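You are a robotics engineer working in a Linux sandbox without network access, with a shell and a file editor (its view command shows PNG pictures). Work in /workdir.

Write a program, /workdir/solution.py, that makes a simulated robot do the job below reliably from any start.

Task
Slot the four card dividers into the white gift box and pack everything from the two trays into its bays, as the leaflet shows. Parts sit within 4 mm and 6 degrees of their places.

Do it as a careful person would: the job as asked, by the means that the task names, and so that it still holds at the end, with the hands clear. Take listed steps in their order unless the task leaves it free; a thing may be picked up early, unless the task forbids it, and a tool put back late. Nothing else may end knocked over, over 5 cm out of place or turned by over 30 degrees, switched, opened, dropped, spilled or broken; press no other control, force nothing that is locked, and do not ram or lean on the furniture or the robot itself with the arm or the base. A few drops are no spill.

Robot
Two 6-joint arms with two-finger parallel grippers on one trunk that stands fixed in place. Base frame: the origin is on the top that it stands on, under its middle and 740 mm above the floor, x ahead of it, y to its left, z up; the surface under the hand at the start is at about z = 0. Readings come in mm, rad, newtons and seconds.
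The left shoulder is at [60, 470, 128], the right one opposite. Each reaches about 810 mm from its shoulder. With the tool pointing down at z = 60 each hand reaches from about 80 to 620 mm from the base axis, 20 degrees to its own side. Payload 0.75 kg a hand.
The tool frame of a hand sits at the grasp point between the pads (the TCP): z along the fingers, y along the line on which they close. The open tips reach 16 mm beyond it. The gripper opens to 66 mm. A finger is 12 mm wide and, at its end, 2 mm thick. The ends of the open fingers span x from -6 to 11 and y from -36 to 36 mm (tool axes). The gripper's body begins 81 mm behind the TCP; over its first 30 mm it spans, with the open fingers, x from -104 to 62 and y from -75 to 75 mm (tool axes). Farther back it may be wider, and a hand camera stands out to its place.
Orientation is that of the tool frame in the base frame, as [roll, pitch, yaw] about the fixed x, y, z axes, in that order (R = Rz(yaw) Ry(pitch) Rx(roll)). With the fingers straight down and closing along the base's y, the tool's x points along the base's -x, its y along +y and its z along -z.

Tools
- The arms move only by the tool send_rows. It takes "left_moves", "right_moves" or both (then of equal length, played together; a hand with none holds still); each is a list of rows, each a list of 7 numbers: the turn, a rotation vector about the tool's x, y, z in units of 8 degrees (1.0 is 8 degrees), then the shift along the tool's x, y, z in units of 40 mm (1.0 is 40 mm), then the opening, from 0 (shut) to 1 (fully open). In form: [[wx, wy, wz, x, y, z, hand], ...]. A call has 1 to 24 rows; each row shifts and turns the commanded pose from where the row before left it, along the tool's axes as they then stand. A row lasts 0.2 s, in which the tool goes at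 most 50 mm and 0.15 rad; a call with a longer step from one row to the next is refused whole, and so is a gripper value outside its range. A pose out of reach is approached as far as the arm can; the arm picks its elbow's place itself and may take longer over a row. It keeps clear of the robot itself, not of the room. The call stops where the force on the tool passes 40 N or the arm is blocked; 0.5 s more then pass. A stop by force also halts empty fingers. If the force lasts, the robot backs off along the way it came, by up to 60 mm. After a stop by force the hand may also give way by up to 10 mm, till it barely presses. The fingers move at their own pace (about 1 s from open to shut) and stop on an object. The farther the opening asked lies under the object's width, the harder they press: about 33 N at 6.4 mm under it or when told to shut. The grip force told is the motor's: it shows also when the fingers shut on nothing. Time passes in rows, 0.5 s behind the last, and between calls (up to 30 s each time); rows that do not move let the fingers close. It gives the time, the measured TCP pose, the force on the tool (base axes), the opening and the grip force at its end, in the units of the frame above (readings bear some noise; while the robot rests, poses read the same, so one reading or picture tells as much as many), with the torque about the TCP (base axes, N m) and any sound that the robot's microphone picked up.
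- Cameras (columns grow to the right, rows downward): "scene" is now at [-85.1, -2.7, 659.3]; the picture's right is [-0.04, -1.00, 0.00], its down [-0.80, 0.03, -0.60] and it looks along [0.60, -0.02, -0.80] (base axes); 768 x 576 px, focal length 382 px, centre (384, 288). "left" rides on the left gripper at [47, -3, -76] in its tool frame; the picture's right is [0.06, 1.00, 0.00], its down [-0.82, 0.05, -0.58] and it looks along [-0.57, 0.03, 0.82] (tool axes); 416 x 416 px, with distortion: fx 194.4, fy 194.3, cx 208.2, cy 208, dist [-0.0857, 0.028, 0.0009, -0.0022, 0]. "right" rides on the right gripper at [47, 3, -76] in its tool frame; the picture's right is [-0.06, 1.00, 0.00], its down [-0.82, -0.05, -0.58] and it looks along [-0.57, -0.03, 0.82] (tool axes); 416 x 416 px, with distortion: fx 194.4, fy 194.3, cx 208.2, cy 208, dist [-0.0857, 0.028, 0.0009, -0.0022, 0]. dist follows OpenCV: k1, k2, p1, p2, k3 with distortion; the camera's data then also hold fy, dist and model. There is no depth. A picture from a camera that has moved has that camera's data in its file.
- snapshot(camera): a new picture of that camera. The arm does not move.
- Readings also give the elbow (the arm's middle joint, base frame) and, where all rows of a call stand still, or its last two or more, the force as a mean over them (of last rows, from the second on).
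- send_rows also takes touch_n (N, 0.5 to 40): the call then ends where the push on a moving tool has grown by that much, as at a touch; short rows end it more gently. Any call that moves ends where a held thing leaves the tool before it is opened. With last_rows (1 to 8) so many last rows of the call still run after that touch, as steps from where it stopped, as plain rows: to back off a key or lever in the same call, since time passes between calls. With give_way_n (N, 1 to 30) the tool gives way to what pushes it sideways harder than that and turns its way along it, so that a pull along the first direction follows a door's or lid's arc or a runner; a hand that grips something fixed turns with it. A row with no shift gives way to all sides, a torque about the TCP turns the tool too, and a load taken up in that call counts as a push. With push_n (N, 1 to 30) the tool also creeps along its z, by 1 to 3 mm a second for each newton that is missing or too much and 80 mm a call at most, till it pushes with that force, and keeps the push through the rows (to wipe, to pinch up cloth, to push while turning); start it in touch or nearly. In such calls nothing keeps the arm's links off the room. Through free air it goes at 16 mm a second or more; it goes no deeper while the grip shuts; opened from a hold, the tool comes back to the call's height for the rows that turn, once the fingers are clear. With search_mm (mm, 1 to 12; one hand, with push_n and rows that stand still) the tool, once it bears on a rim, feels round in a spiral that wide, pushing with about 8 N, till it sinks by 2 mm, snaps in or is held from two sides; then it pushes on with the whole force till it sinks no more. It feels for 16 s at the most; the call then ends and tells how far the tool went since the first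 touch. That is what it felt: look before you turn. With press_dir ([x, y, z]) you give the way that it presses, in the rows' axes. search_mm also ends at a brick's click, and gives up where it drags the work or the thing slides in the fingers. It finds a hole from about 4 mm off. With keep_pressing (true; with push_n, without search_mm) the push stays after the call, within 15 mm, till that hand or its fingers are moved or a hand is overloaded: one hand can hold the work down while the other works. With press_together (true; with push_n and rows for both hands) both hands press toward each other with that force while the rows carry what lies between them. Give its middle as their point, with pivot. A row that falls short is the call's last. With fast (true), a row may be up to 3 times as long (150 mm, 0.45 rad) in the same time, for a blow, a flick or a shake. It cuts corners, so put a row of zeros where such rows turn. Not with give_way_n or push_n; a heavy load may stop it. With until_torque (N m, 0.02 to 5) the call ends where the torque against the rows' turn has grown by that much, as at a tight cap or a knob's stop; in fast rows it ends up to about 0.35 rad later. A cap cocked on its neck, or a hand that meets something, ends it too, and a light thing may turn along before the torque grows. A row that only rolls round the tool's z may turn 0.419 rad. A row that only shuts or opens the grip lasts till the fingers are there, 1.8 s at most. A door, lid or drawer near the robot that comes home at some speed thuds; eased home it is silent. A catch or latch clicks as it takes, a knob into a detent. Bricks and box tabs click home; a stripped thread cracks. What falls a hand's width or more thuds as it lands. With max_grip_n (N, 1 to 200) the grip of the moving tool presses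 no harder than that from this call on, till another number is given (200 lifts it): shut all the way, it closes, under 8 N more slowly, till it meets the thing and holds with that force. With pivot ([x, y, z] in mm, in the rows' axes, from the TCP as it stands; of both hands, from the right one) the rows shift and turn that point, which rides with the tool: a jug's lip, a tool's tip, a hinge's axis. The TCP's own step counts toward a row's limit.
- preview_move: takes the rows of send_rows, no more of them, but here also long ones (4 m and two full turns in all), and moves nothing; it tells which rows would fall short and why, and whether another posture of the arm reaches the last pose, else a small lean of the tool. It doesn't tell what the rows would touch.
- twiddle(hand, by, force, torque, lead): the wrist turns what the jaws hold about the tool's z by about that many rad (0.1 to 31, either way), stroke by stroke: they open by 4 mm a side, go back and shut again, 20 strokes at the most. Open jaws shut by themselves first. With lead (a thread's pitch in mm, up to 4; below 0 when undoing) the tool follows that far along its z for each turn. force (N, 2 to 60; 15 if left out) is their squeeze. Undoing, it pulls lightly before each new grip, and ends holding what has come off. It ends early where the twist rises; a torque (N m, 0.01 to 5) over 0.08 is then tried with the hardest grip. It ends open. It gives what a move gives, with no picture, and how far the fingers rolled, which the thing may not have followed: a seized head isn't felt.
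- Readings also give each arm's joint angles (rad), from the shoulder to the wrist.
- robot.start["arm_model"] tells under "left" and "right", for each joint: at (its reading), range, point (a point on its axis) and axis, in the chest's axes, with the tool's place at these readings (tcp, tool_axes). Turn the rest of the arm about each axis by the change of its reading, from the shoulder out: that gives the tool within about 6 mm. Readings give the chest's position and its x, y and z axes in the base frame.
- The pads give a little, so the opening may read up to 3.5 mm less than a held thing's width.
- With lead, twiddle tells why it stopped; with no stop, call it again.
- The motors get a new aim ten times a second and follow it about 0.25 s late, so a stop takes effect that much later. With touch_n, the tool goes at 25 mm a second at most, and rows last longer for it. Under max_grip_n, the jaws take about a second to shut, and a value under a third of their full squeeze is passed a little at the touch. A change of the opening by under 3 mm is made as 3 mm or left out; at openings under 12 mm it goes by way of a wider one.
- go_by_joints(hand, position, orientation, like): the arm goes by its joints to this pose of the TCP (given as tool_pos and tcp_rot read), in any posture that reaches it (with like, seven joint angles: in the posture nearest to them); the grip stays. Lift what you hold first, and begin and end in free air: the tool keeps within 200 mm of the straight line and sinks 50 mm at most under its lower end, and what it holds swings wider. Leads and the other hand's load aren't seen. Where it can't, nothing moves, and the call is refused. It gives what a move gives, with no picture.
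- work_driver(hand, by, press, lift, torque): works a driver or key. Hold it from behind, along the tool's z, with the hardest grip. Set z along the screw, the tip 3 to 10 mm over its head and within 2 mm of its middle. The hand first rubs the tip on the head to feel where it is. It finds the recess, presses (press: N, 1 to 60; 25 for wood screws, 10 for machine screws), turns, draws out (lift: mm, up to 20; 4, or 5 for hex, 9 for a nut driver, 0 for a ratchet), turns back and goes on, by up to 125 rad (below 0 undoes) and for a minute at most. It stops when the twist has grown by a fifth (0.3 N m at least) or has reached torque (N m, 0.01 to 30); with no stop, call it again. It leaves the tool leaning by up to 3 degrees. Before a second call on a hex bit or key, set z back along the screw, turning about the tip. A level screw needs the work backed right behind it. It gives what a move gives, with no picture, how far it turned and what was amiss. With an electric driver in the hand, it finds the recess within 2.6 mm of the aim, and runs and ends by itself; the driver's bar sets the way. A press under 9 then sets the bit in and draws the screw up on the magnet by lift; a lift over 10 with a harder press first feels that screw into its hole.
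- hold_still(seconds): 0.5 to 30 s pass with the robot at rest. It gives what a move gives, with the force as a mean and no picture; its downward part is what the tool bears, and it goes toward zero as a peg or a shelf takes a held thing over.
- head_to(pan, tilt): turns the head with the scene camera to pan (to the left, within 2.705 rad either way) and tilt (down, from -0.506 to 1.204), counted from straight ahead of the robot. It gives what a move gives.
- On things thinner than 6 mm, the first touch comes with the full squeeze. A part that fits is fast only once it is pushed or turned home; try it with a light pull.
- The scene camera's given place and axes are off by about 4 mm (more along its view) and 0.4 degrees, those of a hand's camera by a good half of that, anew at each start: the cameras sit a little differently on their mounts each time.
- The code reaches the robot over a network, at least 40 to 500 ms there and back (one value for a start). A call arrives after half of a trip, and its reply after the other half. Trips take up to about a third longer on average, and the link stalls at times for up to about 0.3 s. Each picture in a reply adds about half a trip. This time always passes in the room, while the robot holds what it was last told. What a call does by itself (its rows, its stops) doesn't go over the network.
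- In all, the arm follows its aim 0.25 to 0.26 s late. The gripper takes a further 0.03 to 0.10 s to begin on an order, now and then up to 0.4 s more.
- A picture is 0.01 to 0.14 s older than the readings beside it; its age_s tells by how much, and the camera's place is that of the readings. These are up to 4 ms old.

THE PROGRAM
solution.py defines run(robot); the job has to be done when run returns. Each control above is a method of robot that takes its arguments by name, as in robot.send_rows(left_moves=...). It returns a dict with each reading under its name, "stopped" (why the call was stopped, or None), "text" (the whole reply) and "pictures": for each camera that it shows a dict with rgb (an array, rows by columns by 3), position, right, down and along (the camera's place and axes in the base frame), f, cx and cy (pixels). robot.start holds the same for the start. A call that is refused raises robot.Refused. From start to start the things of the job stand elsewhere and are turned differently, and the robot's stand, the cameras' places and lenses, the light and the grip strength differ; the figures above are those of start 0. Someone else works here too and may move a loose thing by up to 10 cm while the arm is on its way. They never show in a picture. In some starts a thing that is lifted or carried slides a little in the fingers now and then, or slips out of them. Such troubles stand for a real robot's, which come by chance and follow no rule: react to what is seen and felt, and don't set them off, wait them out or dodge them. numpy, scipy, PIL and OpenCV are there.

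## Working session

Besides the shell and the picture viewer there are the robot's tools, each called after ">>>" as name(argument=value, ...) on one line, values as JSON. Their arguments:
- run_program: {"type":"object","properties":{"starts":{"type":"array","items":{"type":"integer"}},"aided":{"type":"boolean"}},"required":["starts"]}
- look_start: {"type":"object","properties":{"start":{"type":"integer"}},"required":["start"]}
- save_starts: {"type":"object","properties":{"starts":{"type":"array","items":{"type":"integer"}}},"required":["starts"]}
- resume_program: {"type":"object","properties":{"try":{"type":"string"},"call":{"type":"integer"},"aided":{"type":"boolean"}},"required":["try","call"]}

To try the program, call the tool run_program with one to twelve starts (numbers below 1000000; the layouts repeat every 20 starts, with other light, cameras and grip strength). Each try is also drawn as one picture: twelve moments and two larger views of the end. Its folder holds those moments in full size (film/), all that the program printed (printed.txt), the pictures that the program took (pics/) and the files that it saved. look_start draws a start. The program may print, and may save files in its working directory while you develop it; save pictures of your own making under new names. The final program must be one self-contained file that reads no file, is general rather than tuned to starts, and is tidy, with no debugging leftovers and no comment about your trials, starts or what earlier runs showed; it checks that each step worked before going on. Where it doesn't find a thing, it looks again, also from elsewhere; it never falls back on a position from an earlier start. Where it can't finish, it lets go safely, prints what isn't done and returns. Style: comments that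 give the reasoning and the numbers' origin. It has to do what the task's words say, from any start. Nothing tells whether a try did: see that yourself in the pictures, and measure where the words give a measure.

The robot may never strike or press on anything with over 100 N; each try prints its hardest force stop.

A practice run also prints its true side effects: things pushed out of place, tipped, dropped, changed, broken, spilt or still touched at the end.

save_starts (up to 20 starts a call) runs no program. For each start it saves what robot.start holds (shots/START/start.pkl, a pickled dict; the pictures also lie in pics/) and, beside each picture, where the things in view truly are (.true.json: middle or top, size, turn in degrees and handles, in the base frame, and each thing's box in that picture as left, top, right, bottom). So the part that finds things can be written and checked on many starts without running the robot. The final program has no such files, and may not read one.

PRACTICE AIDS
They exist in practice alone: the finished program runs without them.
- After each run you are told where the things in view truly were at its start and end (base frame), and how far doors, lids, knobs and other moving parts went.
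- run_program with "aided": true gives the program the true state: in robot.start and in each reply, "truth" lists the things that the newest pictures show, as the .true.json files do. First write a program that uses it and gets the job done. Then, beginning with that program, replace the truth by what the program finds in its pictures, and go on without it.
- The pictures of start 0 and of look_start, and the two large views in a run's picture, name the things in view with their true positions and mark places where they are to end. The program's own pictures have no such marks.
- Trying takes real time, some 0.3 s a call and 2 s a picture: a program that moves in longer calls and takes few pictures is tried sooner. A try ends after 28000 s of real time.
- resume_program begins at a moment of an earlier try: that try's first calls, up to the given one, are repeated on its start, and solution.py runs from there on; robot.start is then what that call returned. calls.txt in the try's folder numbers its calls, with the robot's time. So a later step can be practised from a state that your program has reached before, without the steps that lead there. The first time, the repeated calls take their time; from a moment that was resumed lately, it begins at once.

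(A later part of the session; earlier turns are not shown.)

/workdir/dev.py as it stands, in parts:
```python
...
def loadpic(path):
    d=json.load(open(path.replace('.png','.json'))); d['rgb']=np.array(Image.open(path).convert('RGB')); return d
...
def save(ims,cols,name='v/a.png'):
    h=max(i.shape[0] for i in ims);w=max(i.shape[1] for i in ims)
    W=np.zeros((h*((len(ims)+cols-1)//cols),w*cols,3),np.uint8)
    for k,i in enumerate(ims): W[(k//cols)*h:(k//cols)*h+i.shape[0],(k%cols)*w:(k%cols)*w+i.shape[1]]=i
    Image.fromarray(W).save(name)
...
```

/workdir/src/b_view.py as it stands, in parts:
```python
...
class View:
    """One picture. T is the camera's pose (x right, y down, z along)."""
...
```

View /workdir/v/a.png

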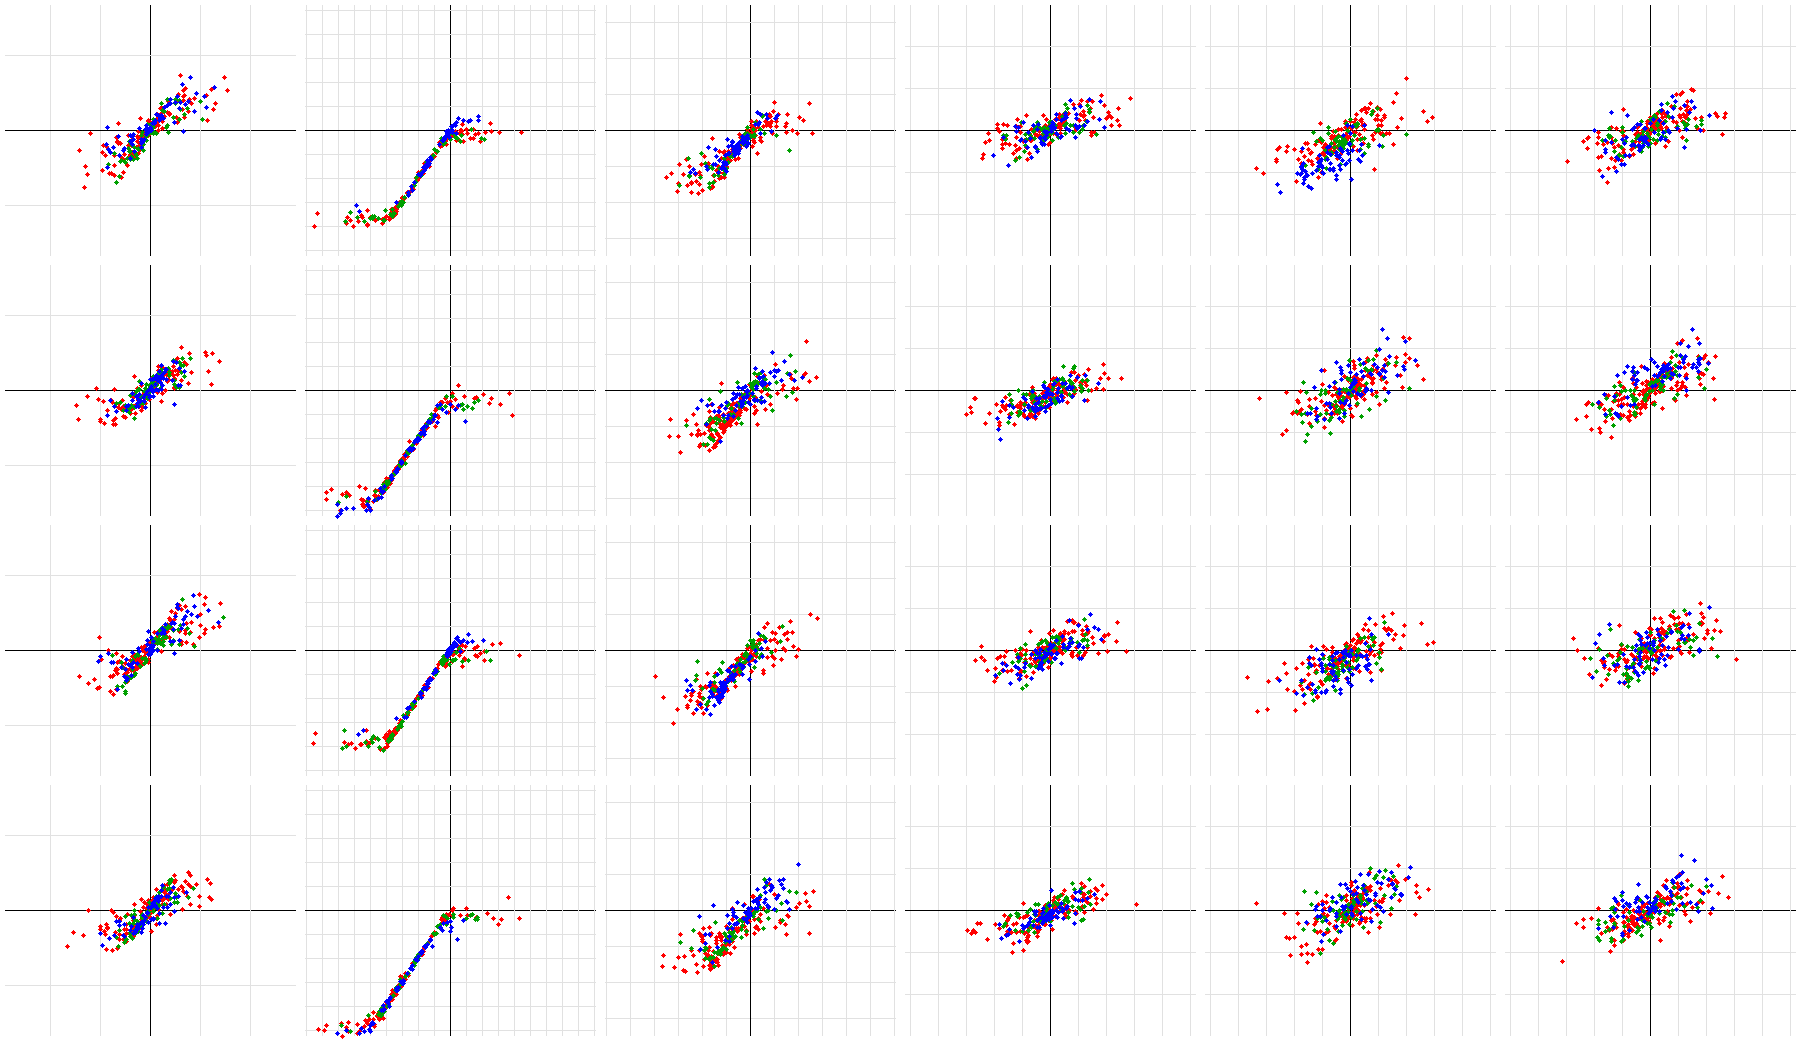

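```bash
cd /workdir; ls; ls src runs; wc -l src/* *.py; cat src/a_geom.py
```

```text
an1.py
an2.py
an3.py
base.py
cams.pkl
dev.py
fric.pkl
kin.py
mont.py
pics
runs
shots
solution.py
src
start0
t1.py
t2.py
t3.py
v
runs:
002_start19
003_start0
004_start0
005_start0
005_start19
006_start0
006_start19
006_start7
007_start0
007_start7
008_start0
008_start7

src:
a_geom.py
b_view.py
  167 src/a_geom.py
  143 src/b_view.py
   14 an1.py
   14 an2.py
   33 an3.py
   32 base.py
   47 dev.py
   26 kin.py
   11 mont.py
  119 solution.py
   10 t1.py
   27 t2.py
    7 t3.py
  650 total
import itertools

import cv2
import numpy as np
from scipy.spatial import ConvexHull
from scipy.spatial.transform import Rotation

DEG = np.pi / 180


# ----------------------------------------------------------------------------
# Poses: 4 x 4 matrices, lengths in mm
# ----------------------------------------------------------------------------
def pose(x=0.0, y=0.0, z=0.0, yaw=0.0, pitch=0.0, roll=0.0):
    """A pose from a place and from turns in degrees (roll first, yaw last)."""
    T = np.eye(4)
    T[:3, :3] = Rotation.from_euler('xyz', [roll, pitch, yaw], degrees=True).as_matrix()
    T[:3, 3] = x, y, z
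    return T


def inv(T):
    out = np.eye(4)
    out[:3, :3] = T[:3, :3].T
    out[:3, 3] = -T[:3, :3].T @ T[:3, 3]
    return out


def apply(T, points):
    return np.asarray(points, float) @ T[:3, :3].T + T[:3, 3]


def twist(step):
    """The pose of a small step: a shift in mm and a rotation vector."""
    T = np.eye(4)
    T[:3, :3] = Rotation.from_rotvec(step[3:]).as_matrix()
    T[:3, 3] = step[:3]
    return T


def step_of(T):
    return np.r_[T[:3, 3], Rotation.from_matrix(T[:3, :3]).as_rotvec()]


def shifted(T, shift):
    out = T.copy()
    out[:3, 3] += shift
    return out


def yaw_of(T):
    return np.arctan2(T[1, 0], T[0, 0]) / DEG


def unit(v):
    return v / np.maximum(np.linalg.norm(v, axis=-1, keepdims=True), 1e-9)


# ----------------------------------------------------------------------------
# Shapes: every thing is a few convex solids with a rough colour
# ----------------------------------------------------------------------------
class Solid:
    """The convex hull of some points, with samples along its edges."""

    def __init__(self, points, colour, spacing=2.0):
        self.points = np.array(points, float)
        self.colour = np.array(colour, float)
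        hull = ConvexHull(self.points)
        self.planes = np.unique(np.round(hull.equations, 5) + 0.0, axis=0)
        self.middle = (self.points.min(0) + self.points.max(0)) / 2
        self.radius = np.linalg.norm(self.points - self.middle, axis=1).max()
        rows = []
        for face, (corners, beside) in enumerate(zip(hull.simplices, hull.neighbors)):
            for k, other in enumerate(beside):
                n1, n2 = hull.equations[face, :3], hull.equations[other, :3]
                if other < face or n1 @ n2 > 0.9999:
                    continue
                a, b = np.delete(corners, k)
                length = np.linalg.norm(self.points[a] - self.points[b])
                count = max(1, int(round(length / spacing)))
                rows += [[a, b, (i + 0.5) / count, length / count, *n1, *n2] for i in range(count)]
        self.samples = np.array(rows)

    def edges(self):
        """Rows of place, direction, length, and the normals of the two faces."""
        a, b = (self.points[self.samples[:, k].astype(int)] for k in (0, 1))
        return np.c_[a + (b - a) * self.samples[:, 2:3], unit(b - a), self.samples[:, 3:]]

    def enter(self, origin, rays):
        """How far along each ray it is hit (inf: missed), and the normal there."""
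        gap = self.planes[:, :3] @ origin + self.planes[:, 3]
        slope = rays @ self.planes[:, :3].T
        slope[np.abs(slope) < 1e-9] = 1e-9
        far = -gap / slope
        way_in = np.where(slope < 0, far, -np.inf)
        face = way_in.argmax(1)
        near = way_in[np.arange(len(rays)), face]
        hit = (near > 0) & (near <= np.where(slope > 0, far, np.inf).min(1))
        return np.where(hit, near, np.inf), self.planes[face, :3]


def block(xs, ys, zs, colour, round_off=0.0):
    """A cuboid; its edges may be rounded off with a radius."""
    if not round_off:
        return Solid(list(itertools.product(xs, ys, zs)), colour)
    ball = [(1, 0, 0), (0, 1, 0), (0, 0, 1), (.707, .707, 0), (.707, 0, .707), (0, .707, .707)]
    points = []
    for corner in itertools.product((0, 1), repeat=3):
        sign = 2 * np.array(corner) - 1
        centre = np.array([xs[corner[0]], ys[corner[1]], zs[corner[2]]]) - sign * round_off
        points += [centre + sign * round_off * np.array(b) for b in ball]
    return Solid(points, colour)


def ring(rx, ry, count=20):
    turn = (np.arange(count) + 0.5) * 2 * np.pi / count
    return np.c_[rx * np.cos(turn), ry * np.sin(turn)]


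def turned(profile, colour, x=0.0, y=0.0):
    """A round solid about z, from (radius, height) pairs."""
    return Solid([(x + u, y + v, z) for r, z in profile for u, v in ring(r, r)], colour)


class Shape:
    def __init__(self, solids):
        self.solids = solids
        self.edges = np.vstack([s.edges() for s in solids])
        points = np.vstack([s.points for s in solids])
        self.low, self.high = points.min(0), points.max(0)
        self.middle = (self.low + self.high) / 2
        self.radius = np.linalg.norm(points - self.middle, axis=1).max()


def near_sphere(origin, rays, middle, radius):
    to = middle - origin
    along = rays @ to
    return (to @ to - along ** 2 < radius ** 2) & (along > -radius)


def cast(bodies, origin, rays):
    """Trace unit rays through (shape, pose) pairs and onto the table.

    Gives the depth, the number of the body hit (-1: none) and the log of the
    colour expected there. The light comes from above, so tops are brighter.
    """
    depth = np.where(rays[:, 2] < -1e-3, -origin[2] / np.minimum(rays[:, 2], -1e-3), np.inf)
    owner = np.full(len(rays), -1)
    colour = np.tile(TABLE, (len(rays), 1)).astype(float)
    for number, (shape, T) in enumerate(bodies):
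        start = apply(inv(T), origin)
        local = rays @ T[:3, :3]
        close = np.flatnonzero(near_sphere(start, local, shape.middle, shape.radius))
        for solid in shape.solids if len(close) else ():
            some = close[near_sphere(start, local[close], solid.middle, solid.radius)]
            if len(some):
                far, normal = solid.enter(start, local[some])
                first = far < depth[some]
                some = some[first]
                depth[some], owner[some] = far[first], number
                up = np.maximum(normal[first] @ T[2, :3], 0)
                colour[some] = solid.colour * (0.72 + 0.28 * up)[:, None]
    return depth, owner, np.log(colour + DARK)


DARK = 20.0  # added before the log, so that grain in black parts makes no edges
TABLE = (175, 140, 70)
```

```bash
cd /workdir; cat src/b_view.py; cat dev.py; cat kin.py; cat base.py
```

```text
# ----------------------------------------------------------------------------
# Pictures, and fitting the shapes to their edges
# ----------------------------------------------------------------------------
class View:
    """One picture. T is the camera's pose (x right, y down, z along)."""

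    def __init__(self, picture):
        self.rgb = np.asarray(picture['rgb'])
        self.log = np.log(cv2.GaussianBlur(self.rgb.astype(np.float32), (0, 0), 0.6) + np.float32(DARK))
        self.f = np.array([picture['f'], picture.get('fy', picture['f'])], float)
        # The centre is given from the picture's corner; arrays count from the first pixel's middle.
        self.centre = np.array([picture['cx'], picture['cy']], float) - 0.5
        self.dist = np.asarray(picture.get('dist', np.zeros(5)), float)
        axes = np.array([picture['right'], picture['down'], picture['along']], float).T
        self.T = np.eye(4)
        self.T[:3, :3] = Rotation.from_matrix(axes).as_matrix()
        self.T[:3, 3] = picture['position']
        self.free = np.ones(self.rgb.shape[:2], bool)  # where no finger or arm hides the scene

    def pixel(self, points):
        """Project points that are given in the camera's own axes."""
        depth = np.maximum(points[..., 2], 1.0)
        x, y = points[..., 0] / depth, points[..., 1] / depth
        # Far outside the lens's field its polynomial means nothing, so it is capped there.
        r2 = np.minimum(x * x + y * y, 3.0)
        k1, k2, p1, p2, k3 = self.dist
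        gain = 1 + r2 * (k1 + r2 * (k2 + r2 * k3))
        u = x * gain + 2 * p1 * x * y + p2 * (r2 + 2 * x * x)
        v = y * gain + 2 * p2 * x * y + p1 * (r2 + 2 * y * y)
        return np.stack([u, v], -1) * self.f + self.centre

    def project(self, points):
        return self.pixel(apply(inv(self.T), points))

    def sees(self, uv, margin=3):
        height, width = self.free.shape
        inside = ((uv[..., 0] >= margin) & (uv[..., 0] <= width - 1 - margin)
                  & (uv[..., 1] >= margin) & (uv[..., 1] <= height - 1 - margin))
        at = np.where(inside[..., None], uv + 0.5, 0).astype(int)
        return inside & self.free[at[..., 1], at[..., 0]]

    def sample(self, image, uv):
        flat = uv.reshape(-1, 2).astype(np.float32)
        padded = np.r_[flat, np.zeros((-len(flat) % 1024, 2), np.float32)].reshape(-1, 1024, 2)
        values = cv2.remap(image, padded, None, cv2.INTER_LINEAR, borderMode=cv2.BORDER_REPLICATE)
        return values.reshape(-1, *image.shape[2:])[:len(flat)].reshape(*uv.shape[:-1], *image.shape[2:])


class Outline:
    """Points on the visible edges of some bodies, as a view should show them.

    For each point: its body, its place on that body, its pixel, the edge's
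    normal in the picture, and the change of colour expected along that normal.
    """

    def __init__(self, view, bodies, wanted, spacing=3.0):
        origin, rows = view.T[:3, 3], []
        for number in wanted:
            shape, T = bodies[number]
            e = shape.edges
            sight = e[:, :3] - apply(inv(T), origin)
            front1, front2 = (sight * e[:, 7:10]).sum(1) < 0, (sight * e[:, 10:13]).sum(1) < 0
            crease = (e[:, 7:10] * e[:, 10:13]).sum(1) < 0.6
            index = np.flatnonzero((front1 != front2) | (crease & front1))
            to_camera = inv(view.T) @ T
            P, tangent = apply(to_camera, e[index, :3]), e[index, 3:6] @ to_camera[:3, :3].T
            uv = view.pixel(P)
            run = (view.pixel(P + 0.1 * tangent) - uv) * 10
            length = np.linalg.norm(run, axis=1) * e[index, 6]
            length *= (P[:, 2] > 15) & view.sees(uv)
            keep = np.diff(np.floor(np.r_[0, np.cumsum(length)] / spacing)) > 0
            rows.append(np.c_[np.full(len(P), number), index, e[index, :3], P, tangent, uv, unit(run)][keep])
        rows = np.vstack(rows)
        body, P, uv = rows[:, 0].astype(int), rows[:, 5:8], rows[:, 11:13]
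        normal = np.c_[-rows[:, 14], rows[:, 13]]
        across = unit(np.cross(P, rows[:, 8:11]))
        across *= np.sign(((view.pixel(P + 0.1 * across) - uv) * normal).sum(1))[:, None]
        # One ray meets the edge, and one passes 0.6 px to either side of it.
        rays = np.vstack([unit(unit(P) + side * 0.6 / view.f[0] * across) for side in (0, -1, 1)])
        depth, owner, colour = cast(bodies, origin, rays @ view.T[:3, :3].T)
        depth, owner, colour = depth.reshape(3, -1), owner.reshape(3, -1), colour.reshape(3, -1, 3)
        change = colour[2] - colour[1]
        contrast = np.linalg.norm(change, axis=1) / np.sqrt(3)
        keep = ((depth[0] > np.linalg.norm(P, axis=1) - 0.8) & (contrast > 0.08)
                & ((owner[1] == body) | (owner[2] == body)))
        self.body, self.index, self.local = body[keep], rows[keep, 1].astype(int), rows[keep, 2:5]
        self.uv, self.normal = uv[keep], normal[keep]
        self.change, self.contrast = unit(change[keep]) / np.sqrt(3), contrast[keep]
        self.spacing = spacing

    def slopes(self, view, uv, offsets):
        """The picture's change of colour of the expected kind, per px along each normal."""
        along = np.c_[self.normal[:, 1], -self.normal[:, 0]]
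        middle = uv[:, None] + self.normal[:, None] * np.r_[offsets - 0.5, offsets[-2:] + 0.5][:, None]
        profile = sum(view.sample(view.log, middle + along[:, None] * k) for k in (-1.2, 0, 1.2)) / 3
        value = (profile * self.change[:, None]).sum(2)
        return value[:, 2:] - value[:, :-2]

    def find_edges(self, view, reach):
        """Up to four edges within reach px of each point: their offsets and worth (0 to 1)."""
        offsets = np.arange(-reach - 0.5, reach + 0.6, 0.5)
        slope = self.slopes(view, self.uv, offsets)
        before, here, after = slope[:, :-2], slope[:, 1:-1], slope[:, 2:]
        place = offsets[1:-1] + 0.25 * np.clip((before - after) / np.minimum(before - 2 * here + after, -1e-9), -1, 1)
        # A sharp edge spreads over about 3 px, and shade may take half of its contrast.
        strong = np.clip(self.contrast / 7, 0.025, 0.09)[:, None]
        worth = np.clip((here - 0.008) / strong, 0, 1) * ((here >= before) & (here > after))
        worth *= view.sees(self.uv[:, None] + self.normal[:, None] * place[..., None], 1)
        best = np.argsort(-worth * (1 - 0.02 * np.abs(place) / reach), axis=1)[:, :4]
        return np.take_along_axis(place, best, 1), np.take_along_axis(worth, best, 1)

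    def motion(self, view, bodies):
        """How far each point moves along its normal for a step of its body and of the camera."""
        turn = np.array([T[:3, :3] for _, T in bodies])[self.body]
        world = np.einsum('nij,nj->ni', turn, self.local) + np.array([T[:3, 3] for _, T in bodies])[self.body]
        P = apply(inv(view.T), world)
        uv = view.pixel(P)
        pull = np.stack([((view.pixel(P + 0.05 * axis) - uv) * self.normal).sum(1) / 0.05 for axis in np.eye(3)], 1)
        on_body = np.einsum('nji,nj->ni', turn, pull @ view.T[:3, :3].T)
        return np.c_[on_body, np.cross(self.local, on_body)], -np.c_[pull, np.cross(P, pull)]


def settle(design, places, worth, information, offset, widths):
    """Robust least squares: the step that puts the points on edges found near them.

    Each point is shared among its edges by how well they agree; the width of
    that agreement shrinks from pass to pass. `information` and `offset` are
    the prior: the weight of, and the way back to, what was believed before.
    """
    step = np.zeros(design.shape[1])
    for width in widths:
        miss = places - (design @ step)[:, None]
        share = worth * np.exp(-0.5 * (miss / width) ** 2)
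        share /= share.sum(1, keepdims=True) + 0.25
        # Errors along one edge go together: seven points count as one of 0.4 px.
        weight = share.sum(1) / (7 * max(0.4, 0.5 * width) ** 2)
        aim = (share * places).sum(1) / (share.sum(1) + 1e-9)
        normal = design.T @ (design * weight[:, None]) + information
        step = np.linalg.solve(normal, design.T @ (weight * aim) + information @ offset)
    miss = places - (design @ step)[:, None]
    return step, normal, (worth * np.exp(-0.5 * (miss / 0.9) ** 2)).max(1)
import glob,pickle,json,sys,time
from PIL import Image
exec(''.join(open(f).read() for f in sorted(glob.glob('/workdir/src/[ab]_*.py'))))
np.set_printoptions(precision=2, suppress=True, linewidth=170)
def loadpic(path):
    d=json.load(open(path.replace('.png','.json'))); d['rgb']=np.array(Image.open(path).convert('RGB')); return d
def overlay(view,ol,good=None,scale=3,crop=None,rot=False):
    im=cv2.resize(view.rgb,None,fx=scale,fy=scale,interpolation=cv2.INTER_CUBIC)
    if ol is not None:
      for i,p in enumerate(ol.uv):
        g=1 if good is None else good[i]
        cv2.circle(im,tuple(np.round(((p+0.5)*scale-0.5)*16).astype(int)),int(14),(0,220,0) if g>0.4 else (255,0,0),-1,cv2.LINE_AA,4)
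    if crop: im=im[crop[1]*scale:crop[3]*scale,crop[0]*scale:crop[2]*scale]
    return im[::-1,::-1] if rot else im
def save(ims,cols,name='v/a.png'):
    h=max(i.shape[0] for i in ims);w=max(i.shape[1] for i in ims)
    W=np.zeros((h*((len(ims)+cols-1)//cols),w*cols,3),np.uint8)
    for k,i in enumerate(ims): W[(k//cols)*h:(k//cols)*h+i.shape[0],(k%cols)*w:(k%cols)*w+i.shape[1]]=i
    Image.fromarray(W).save(name)
def toolpose(r,side):
    T=np.eye(4);T[:3,3]=r[side+'_tool_pos'];T[:3,:3]=Rotation.from_euler('xyz',r[side+'_tcp_rot']).as_matrix();return T
def snaps(s,side,run='006'):
    am,log=pickle.load(open(f'runs/{run}_start{s}/log.pkl','rb'))
    return [(log[i-1]['r'],l['pic']) for i,l in enumerate(log) if l['side']==side and l['tag']=='snap']
def darkmask(view):
    m=np.zeros((416,416),np.uint8)
    cv2.fillPoly(m,[np.array([(0,175),(150,150),(158,180),(85,360),(50,416),(0,416)]),np.array([(416,175),(262,150),(255,180),(320,365),(350,416),(416,416)]),np.array([(0,385),(416,385),(416,416),(0,416)])],1)
    view.free=m==0
def fitcam(view,bodies,wanted,sched=((8,(4,3,2)),(4,(2,1.4,1)),(2.5,(1,.7,.7))),sig=(6,3)):
    T0=view.T.copy(); info=np.diag([1/sig[0]**2]*3+[1/(sig[1]*DEG)**2]*3)
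    for reach,widths in sched:
        ol=Outline(view,bodies,wanted); pl,w=ol.find_edges(view,reach); _,Jc=ol.motion(view,bodies)
        st,N,good=settle(Jc,pl,w,info,step_of(inv(view.T)@T0),widths)
        view.T=view.T@twist(st)
    return ol,good,N
def ortho(view,T,xr,yr,z,res=0.5,grid=10,lab=20):
    """picture of plane z in frame T; up=+x, left=+y"""
    xs=np.arange(xr[1],xr[0],-res)-res/2; ys=np.arange(yr[1],yr[0],-res)-res/2
    X,Y=np.meshgrid(xs,ys,indexing='ij'); uv=view.project(apply(T,np.stack([X,Y,X*0+z],-1))).astype(np.float32)
    im=cv2.remap(view.rgb,uv,None,cv2.INTER_CUBIC)
    if grid:
        for x in range(int(np.ceil(xr[0]/grid))*grid,int(xr[1])+1,grid):
            for y in range(int(np.ceil(yr[0]/grid))*grid,int(yr[1])+1,grid):
                r,c=int(round((xr[1]-x)/res)),int(round((yr[1]-y)/res)); im[max(r-1,0):r+1,max(c-1,0):c+1]=(255,0,0) if x%50 or y%50 else (0,0,255)
        for x in range(int(np.ceil(xr[0]/lab))*lab,int(xr[1])+1,lab): cv2.putText(im,str(x),(0,int((xr[1]-x)/res)+4),0,0.4,(0,255,255),1)
        for y in range(int(np.ceil(yr[0]/lab))*lab,int(yr[1])+1,lab): cv2.putText(im,str(y),(int((yr[1]-y)/res)-12,12),0,0.4,(0,255,255),1)
    return im
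import numpy as np
from scipy.spatial.transform import Rotation as Rot
np.set_printoptions(precision=2, suppress=True, linewidth=170)
J6=[0,1,3,4,5,6]
class Kin:
    def __init__(s,m,chest=(0,0,128.1)):
        s.at=np.array(m['at'])[J6]; s.pt=np.array(m['point'])[J6]+chest; s.ax=np.array(m['axis'])[J6]; s.ax/=np.linalg.norm(s.ax,axis=1)[:,None]
        s.tcp=np.array(m['tcp'])+chest; s.R=Rot.from_matrix(np.array(m['tool_axes']).T).as_matrix(); s.rng=np.array(m['range'])[J6]
    def fk(s,q,jac=False):
        R=np.eye(3);t=np.zeros(3);A=[];P=[]
        for i in range(6):
            A.append(R@s.ax[i]);P.append(R@s.pt[i]+t)
            Ri=Rot.from_rotvec(s.ax[i]*(q[i]-s.at[i])).as_matrix()
            t=t+R@(s.pt[i]-Ri@s.pt[i]);R=R@Ri
        p=R@s.tcp+t
        if jac:
            A=np.array(A);return p,R@s.R,np.vstack([np.cross(A,p-np.array(P)).T,A.T])
        return p,R@s.R
    def ik(s,p,R,q):
        q=np.array(q,float)
        for _ in range(30):
            pc,Rc,J=s.fk(q,True)
            e=np.r_[p-pc,Rot.from_matrix(R@Rc.T).as_rotvec()]
            d=np.linalg.solve(J,e); q+=d*min(1,0.3/max(1e-9,abs(d).max()))
            if abs(d).max()<1e-7:break
        return q
import numpy as np, cv2, pickle, time
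from scipy.spatial.transform import Rotation as Rot
np.set_printoptions(precision=2, suppress=True, linewidth=160)
DOWN=np.diag([-1.,1,-1])
def Rz(d): return Rot.from_euler('z',d,degrees=True).as_matrix()
def Ry(d): return Rot.from_euler('y',d,degrees=True).as_matrix()
def Rx(d): return Rot.from_euler('x',d,degrees=True).as_matrix()
class Arm:
    def __init__(s,robot,side):
        s.r=robot; s.side=side; s.last=robot.start
        s.p,s.R=s.read(); s.g=1.0
    def read(s):
        return np.array(s.last[s.side+'_tool_pos'],float),Rot.from_euler('xyz',s.last[s.side+'_tcp_rot']).as_matrix()
    def rows(s,p,R,g,step=30,n=None):
        p=np.array(p,float)
        rv=Rot.from_matrix(s.R.T@R).as_rotvec()
        n=n or max(1,int(np.ceil(max(np.linalg.norm(p-s.p)/step,np.linalg.norm(rv)/0.12))))
        out=[];Rc=s.R
        for i in range(n):
            d=Rc.T@((p-s.p)/n)
            out.append([*(rv/n/np.radians(8)),*(d/40),g])
            Rc=Rc@Rot.from_rotvec(rv/n).as_matrix()
        s.p,s.R,s.g=p,R,g
        return [[float(v) for v in r] for r in out]
    def move(s,p,R=None,g=None,step=30,n=None,**kw):
        R=s.R if R is None else R; g=s.g if g is None else g
        rows=s.rows(p,R,g,step,n)
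        for i in range(0,len(rows),24):
            s.last=s.r.send_rows(**{s.side+'_moves':rows[i:i+24]},**kw)
        pm,Rm=s.read()
        print(s.side,'t',s.last['t'],'cmd',s.p,'err',pm-s.p,np.degrees(Rot.from_matrix(Rm@s.R.T).as_rotvec()),'F',s.last[s.side+'_wrist_force'],s.last['stopped'],list(s.last['pictures']))
        return s.last
```

View /workdir/start0/pics/000_scene.png

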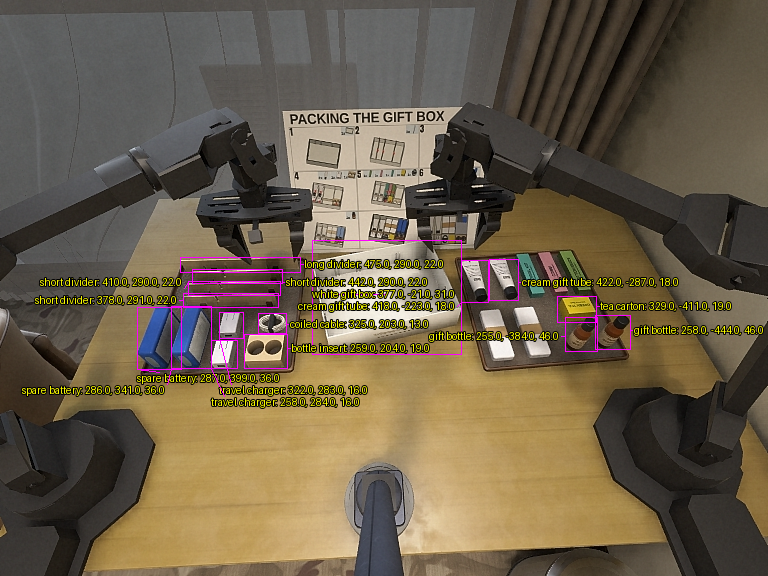

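```bash
cd /workdir; cat solution.py | head -130; ls runs/004_start0/pics | head -60; cat shots/0/pics/*scene*.true.json | head -c 1500
```

```text
import numpy as np, cv2, pickle, time
from scipy.spatial.transform import Rotation as Rot
np.set_printoptions(precision=2, suppress=True, linewidth=160)
DOWN=np.diag([-1.,1,-1])
def Rz(d): return Rot.from_euler('z',d,degrees=True).as_matrix()
def Ry(d): return Rot.from_euler('y',d,degrees=True).as_matrix()
def Rx(d): return Rot.from_euler('x',d,degrees=True).as_matrix()
class Arm:
    def __init__(s,robot,side):
        s.r=robot; s.side=side; s.last=robot.start
        s.p,s.R=s.read(); s.g=1.0
    def read(s):
        return np.array(s.last[s.side+'_tool_pos'],float),Rot.from_euler('xyz',s.last[s.side+'_tcp_rot']).as_matrix()
    def rows(s,p,R,g,step=30,n=None):
        p=np.array(p,float)
        rv=Rot.from_matrix(s.R.T@R).as_rotvec()
        n=n or max(1,int(np.ceil(max(np.linalg.norm(p-s.p)/step,np.linalg.norm(rv)/0.12))))
        out=[];Rc=s.R
        for i in range(n):
            d=Rc.T@((p-s.p)/n)
            out.append([*(rv/n/np.radians(8)),*(d/40),g])
            Rc=Rc@Rot.from_rotvec(rv/n).as_matrix()
        s.p,s.R,s.g=p,R,g
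        return [[float(v) for v in r] for r in out]
    def move(s,p,R=None,g=None,step=30,n=None,**kw):
        R=s.R if R is None else R; g=s.g if g is None else g
        rows=s.rows(p,R,g,step,n)
        for i in range(0,len(rows),24):
            s.last=s.r.send_rows(**{s.side+'_moves':rows[i:i+24]},**kw)
        pm,Rm=s.read()

        return s.last
import numpy as np
from scipy.spatial.transform import Rotation as Rot
np.set_printoptions(precision=2, suppress=True, linewidth=170)
J6=[0,1,3,4,5,6]
class Kin:
    def __init__(s,m,chest=(0,0,128.1)):
        s.at=np.array(m['at'])[J6]; s.pt=np.array(m['point'])[J6]+chest; s.ax=np.array(m['axis'])[J6]; s.ax/=np.linalg.norm(s.ax,axis=1)[:,None]
        s.tcp=np.array(m['tcp'])+chest; s.R=Rot.from_matrix(np.array(m['tool_axes']).T).as_matrix(); s.rng=np.array(m['range'])[J6]
    def fk(s,q,jac=False):
        R=np.eye(3);t=np.zeros(3);A=[];P=[]
        for i in range(6):
            A.append(R@s.ax[i]);P.append(R@s.pt[i]+t)
            Ri=Rot.from_rotvec(s.ax[i]*(q[i]-s.at[i])).as_matrix()
            t=t+R@(s.pt[i]-Ri@s.pt[i]);R=R@Ri
        p=R@s.tcp+t
        if jac:
            A=np.array(A);return p,R@s.R,np.vstack([np.cross(A,p-np.array(P)).T,A.T])
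        return p,R@s.R
    def ik(s,p,R,q):
        q=np.array(q,float)
        for _ in range(30):
            pc,Rc,J=s.fk(q,True)
            e=np.r_[p-pc,Rot.from_matrix(R@Rc.T).as_rotvec()]
            d=np.linalg.solve(J,e); q+=d*min(1,0.3/max(1e-9,abs(d).max()))
            if abs(d).max()<1e-7:break
        return q
def run(robot):
    log=[]
    L=Arm(robot,'left'); Rr=Arm(robot,'right')
    for A in (L,Rr): A.K=Kin(robot.start['arm_model'][A.side])
    def gbj(A,p,R):
        A.last=robot.go_by_joints(hand=A.side,position=[float(v) for v in p],orientation=[float(v) for v in Rot.from_matrix(R).as_euler('xyz')])
        A.p=np.array(p,float);A.R=R
    rng=np.random.default_rng(1)
    gbj(Rr,[250,-20,110+60],DOWN); 
    gbj(Rr,[380,-100,115],Ry(-10)@DOWN);gbj(L,[330,130,125],Rx(-10)@DOWN)
    for A in (L,Rr):
        A.q0=A.K.ik(A.p,A.R,np.array(A.last[A.side+'_joint angles'])[J6]); A.q=A.q0.copy()
    amp=np.array([8,30,18,16,16,16])/1000
    for i in range(420):
        mode=i//70
        rows={};path={}
        for A in (L,Rr):
            tgt=np.clip(A.q+rng.uniform(-1,1,6)*amp*(1 if mode!=1 else 1.7)*(rng.uniform(size=6)<0.8),A.q0-2.5*amp,A.q0+2.5*amp)
            if mode in (0,1): P=[tgt]
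            elif mode==2: P=[tgt,tgt,tgt,tgt]
            elif mode==3: P=[tgt+rng.uniform(-1,1,6)*amp,tgt]
            elif mode==4: P=[tgt+0.8*amp*k for k in (1.0,-0.9,0.8,-0.7,0.6,-0.5,0.4,-0.3,0.2,0)]
            else: P=[A.q+(tgt-A.q)*k/4 for k in (1,2,3,4)]
            rows[A.side+'_moves']=[r for q in P for r in A.rows(*A.K.fk(q),1.0,n=1)]; path[A.side]=P; A.q=tgt
        r=robot.send_rows(fast=False,**rows) if max(np.linalg.norm(x[3:6]) for v in rows.values() for x in v)<1.24 and max(np.linalg.norm(x[:3]) for v in rows.values() for x in v)<1.06 else robot.send_rows(fast=True,**rows)
        e=dict(mode=mode,path=path,r={k:v for k,v in r.items() if k not in('pictures','text')})
        if i%5==0: e['r2']={k:v for k,v in robot.hold_still(seconds=1.5).items() if k not in('pictures','text')}
        log.append(e)
    pickle.dump((robot.start['arm_model'],log),open('log.pkl','wb'))

    pics=[]
    def snap(A,tag,cams=None):
        r=robot.hold_still(seconds=1.0)
        pics.append(dict(side=A.side,tag=tag,r={k:v for k,v in r.items() if k not in('pictures','text')},pic=robot.snapshot(camera=A.side)['pictures'][A.side]))
    def go(A,p,R,g=None):
        assert np.linalg.norm(np.array(p)-R[:,2]*200-[60,470*(1 if A is L else -1),128])<588,(p,)
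        A.move(p,R,g)
    bx,by=(377,-21) if robot.start['left_tool_pos'][0]>319 and robot.start['left_tool_pos'][0]<321 else (340,-36)
    for A,O,sg in ((L,Rr,1),(Rr,L,-1)):
        go(O,[250,-330*sg,200],DOWN)
        go(A,[bx-40,by+50*sg,130],Rz(-90*sg)@DOWN); go(A,[bx-20,by+30*sg,105],Rz(-90*sg)@Ry(-5)@DOWN)
        for g in (1,0.75,0.55,0.4,0.25,0.1,0):
            A.move(A.p,g=g,n=4); snap(A,'finger')
        A.move(A.p+[0,30*sg,40],g=1)
    go(Rr,[250,-330,200],DOWN)
    go(L,[290,125,170],Rz(-90)@Ry(-45)@DOWN)
    for yaw,g in ((0,1),(90,1),(90,0.4),(45,0.4),(-90,0.4)):
        go(Rr,[290,-80,150],Rz(yaw)@DOWN,g); go(Rr,[290,-5,150],Rz(yaw)@DOWN,g); snap(L,'other'); go(Rr,[290,-80,150],Rr.R)
    go(Rr,[250,-330,200],DOWN,1); go(L,[250,330,200],DOWN)
    pics.append(dict(side='scene',tag='scene',pic=robot.snapshot(camera='scene')['pictures']['scene']))
    for A,sg in ((L,1),(Rr,-1)):
        for i in range(26):
            while True:
                p=np.array([rng.uniform(290,450),sg*rng.uniform(170,420),rng.uniform(115,160)]) if i<16 else np.array([bx+rng.uniform(-50,60),by+sg*rng.uniform(-20,110),rng.uniform(105,130)])
                R=Rz(rng.uniform(-25,25)+(0 if i<8 or i>=21 else -90*sg))@Rx(rng.uniform(-12,12))@Ry(rng.uniform(-15,20))@DOWN
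                if sg<0 and p[1]<-330: p[2]+=20
                if np.linalg.norm(p-R[:,2]*200-[60,470*sg,128])<575: break
            if A.p[2]<135: go(A,A.p+[0,0,10],A.R)
            go(A,p,R); snap(A,'snap')
        go(A,[250,330*sg,200],DOWN)
    pickle.dump(pics,open('pics.pkl','wb'))
000_left.json
000_left.png
000_right.json
000_right.png
000_scene.json
000_scene.png
005_right.json
005_right.png
007_right.json
007_right.png
009_right.json
009_right.png
013_right.json
013_right.png
015_right.json
015_right.png
017_right.json
017_right.png
022_right.json
022_right.png
026_right.json
026_right.png
029_right.json
029_right.png
033_right.json
033_right.png
037_right.json
037_right.png
041_right.json
041_right.png
046_left.json
046_left.png
048_left.json
048_left.png
053_left.json
053_left.png
056_left.json
056_left.png
060_left.json
060_left.png
064_left.json
064_left.png
067_left.json
067_left.png
072_left.json
072_left.png
076_left.json
076_left.png
079_left.json
079_left.png
083_left.json
083_left.png
086_left.json
086_left.png
090_left.json
090_left.png
095_left.json
095_left.png
{"time_s": 0.0, "things": [{"name": "white gift box", "centre": [377.0, -21.0, 31.0], "size": [259.0, 190.0, 62.0], "yaw": -78.0, "tilt": 0, "foot_top_z": [0.0, 62.0], "box": [312, 240, 461, 354]}, {"name": "short divider", "centre": [442.0, 290.0, 22.0], "size": [183.0, 3.0, 36.0], "yaw": -90.0, "tilt": 0, "foot_top_z": [4.0, 40.0], "box": [192, 269, 282, 283]}, {"name": "short divider", "centre": [410.0, 290.0, 22.0], "size": [183.0, 3.0, 36.0], "yaw": -90.0, "tilt": 0, "foot_top_z": [4.0, 40.0], "box": [188, 281, 280, 295]}, {"name": "short divider", "centre": [378.0, 291.0, 22.0], "size": [183.0, 3.0, 36.0], "yaw": -90.0, "tilt": 0, "foot_top_z": [4.0, 40.0], "box": [183, 293, 278, 307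]}, {"name": "long divider", "centre": [475.0, 290.0, 22.0], "size": [252.0, 3.0, 36.0], "yaw": -90.0, "tilt": 2, "foot_top_z": [4.0, 40.0], "box": [180, 257, 300, 272]}, {"name": "bottle insert", "centre": [259.0, 204.0, 19.0], "size": [66.0, 54.0, 30.0], "yaw": -90.0, "tilt": 0, "foot_top_z": [4.0, 34.0], "box": [244, 334, 287, 368]}, {"name": "gift bottle", "centre": [255.0, -384.0, 46.0], "size": [29.0, 29.0, 84.0], "yaw": -87.0, "tilt": 0, "foot_top_z": [4.0, 88.0], "box": [565, 317, 597, 351]}, {"name": "gift bottle", "centre": [258.0, -444.0, 46.0], "size": [29.0, 29.0, 84.0], "yaw": -87.0, "tilt": 0, "foot_top_z": [4.0, 88.0], "box": [595, 315, 630, 349]}, {"name": "spare battery", "centre": [287.0, 399.0, 36.0], "size": [28.0, 100.0, 64.0], "yaw": -90.0, "tilt": 0, "foot_top_z": [4.
```

```bash
cd /workdir; cat > t4.py <<'E'
from dev import *
P=pickle.load(open('runs/008_start7/pics.pkl','rb'))
print([(p['side'][0],p['tag']) for p in P])
f=[p for p in P if p['tag']=='finger' and p['side']=='left']
print([p['r']['left_gripper_width'] for p in f])
ims=[f[i]['pic']['rgb'] for i in (0,3,6)]+[p['pic']['rgb'][::-1,::-1] for p in P if p['tag']=='other']
save(ims,4)
v=View(loadpic('runs/004_start0/pics/009_right.png'))
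save([cv2.resize(v.rgb[::-1,::-1],None,fx=2.4,fy=2.4,interpolation=cv2.INTER_CUBIC)],1,'v/b.png')
E
python t4.py
```

```text
[('l', 'finger'), ('l', 'finger'), ('l', 'finger'), ('l', 'finger'), ('l', 'finger'), ('l', 'finger'), ('l', 'finger'), ('r', 'finger'), ('r', 'finger'), ('r', 'finger'), ('r', 'finger'), ('r', 'finger'), ('r', 'finger'), ('r', 'finger'), ('l', 'other'), ('l', 'other'), ('l', 'other'), ('l', 'other'), ('l', 'other'), ('s', 'scene'), ('l', 'snap'), ('l', 'snap'), ('l', 'snap'), ('l', 'snap'), ('l', 'snap'), ('l', 'snap'), ('l', 'snap'), ('l', 'snap'), ('l', 'snap'), ('l', 'snap'), ('l', 'snap'), ('l', 'snap'), ('l', 'snap'), ('l', 'snap'), ('l', 'snap'), ('l', 'snap'), ('l', 'snap'), ('l', 'snap'), ('l', 'snap'), ('l', 'snap'), ('l', 'snap'), ('l', 'snap'), ('l', 'snap'), ('l', 'snap'), ('l', 'snap'), ('l', 'snap'), ('r', 'snap'), ('r', 'snap'), ('r', 'snap'), ('r', 'snap'), ('r', 'snap'), ('r', 'snap'), ('r', 'snap'), ('r', 'snap'), ('r', 'snap'), ('r', 'snap'), ('r', 'snap'), ('r', 'snap'), ('r', 'snap'), ('r', 'snap'), ('r', 'snap'), ('r', 'snap'), ('r', 'snap'), ('r', 'snap'), ('r', 'snap'), ('r', 'snap'), ('r', 'snap'), ('r', 'snap'), ('r', 'snap'), ('r', 'snap'), ('r', 'snap'), ('r', 'snap')]
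[65.9, 49.9, 36.0, 25.9, 17.0, 6.1, 0.0]
```

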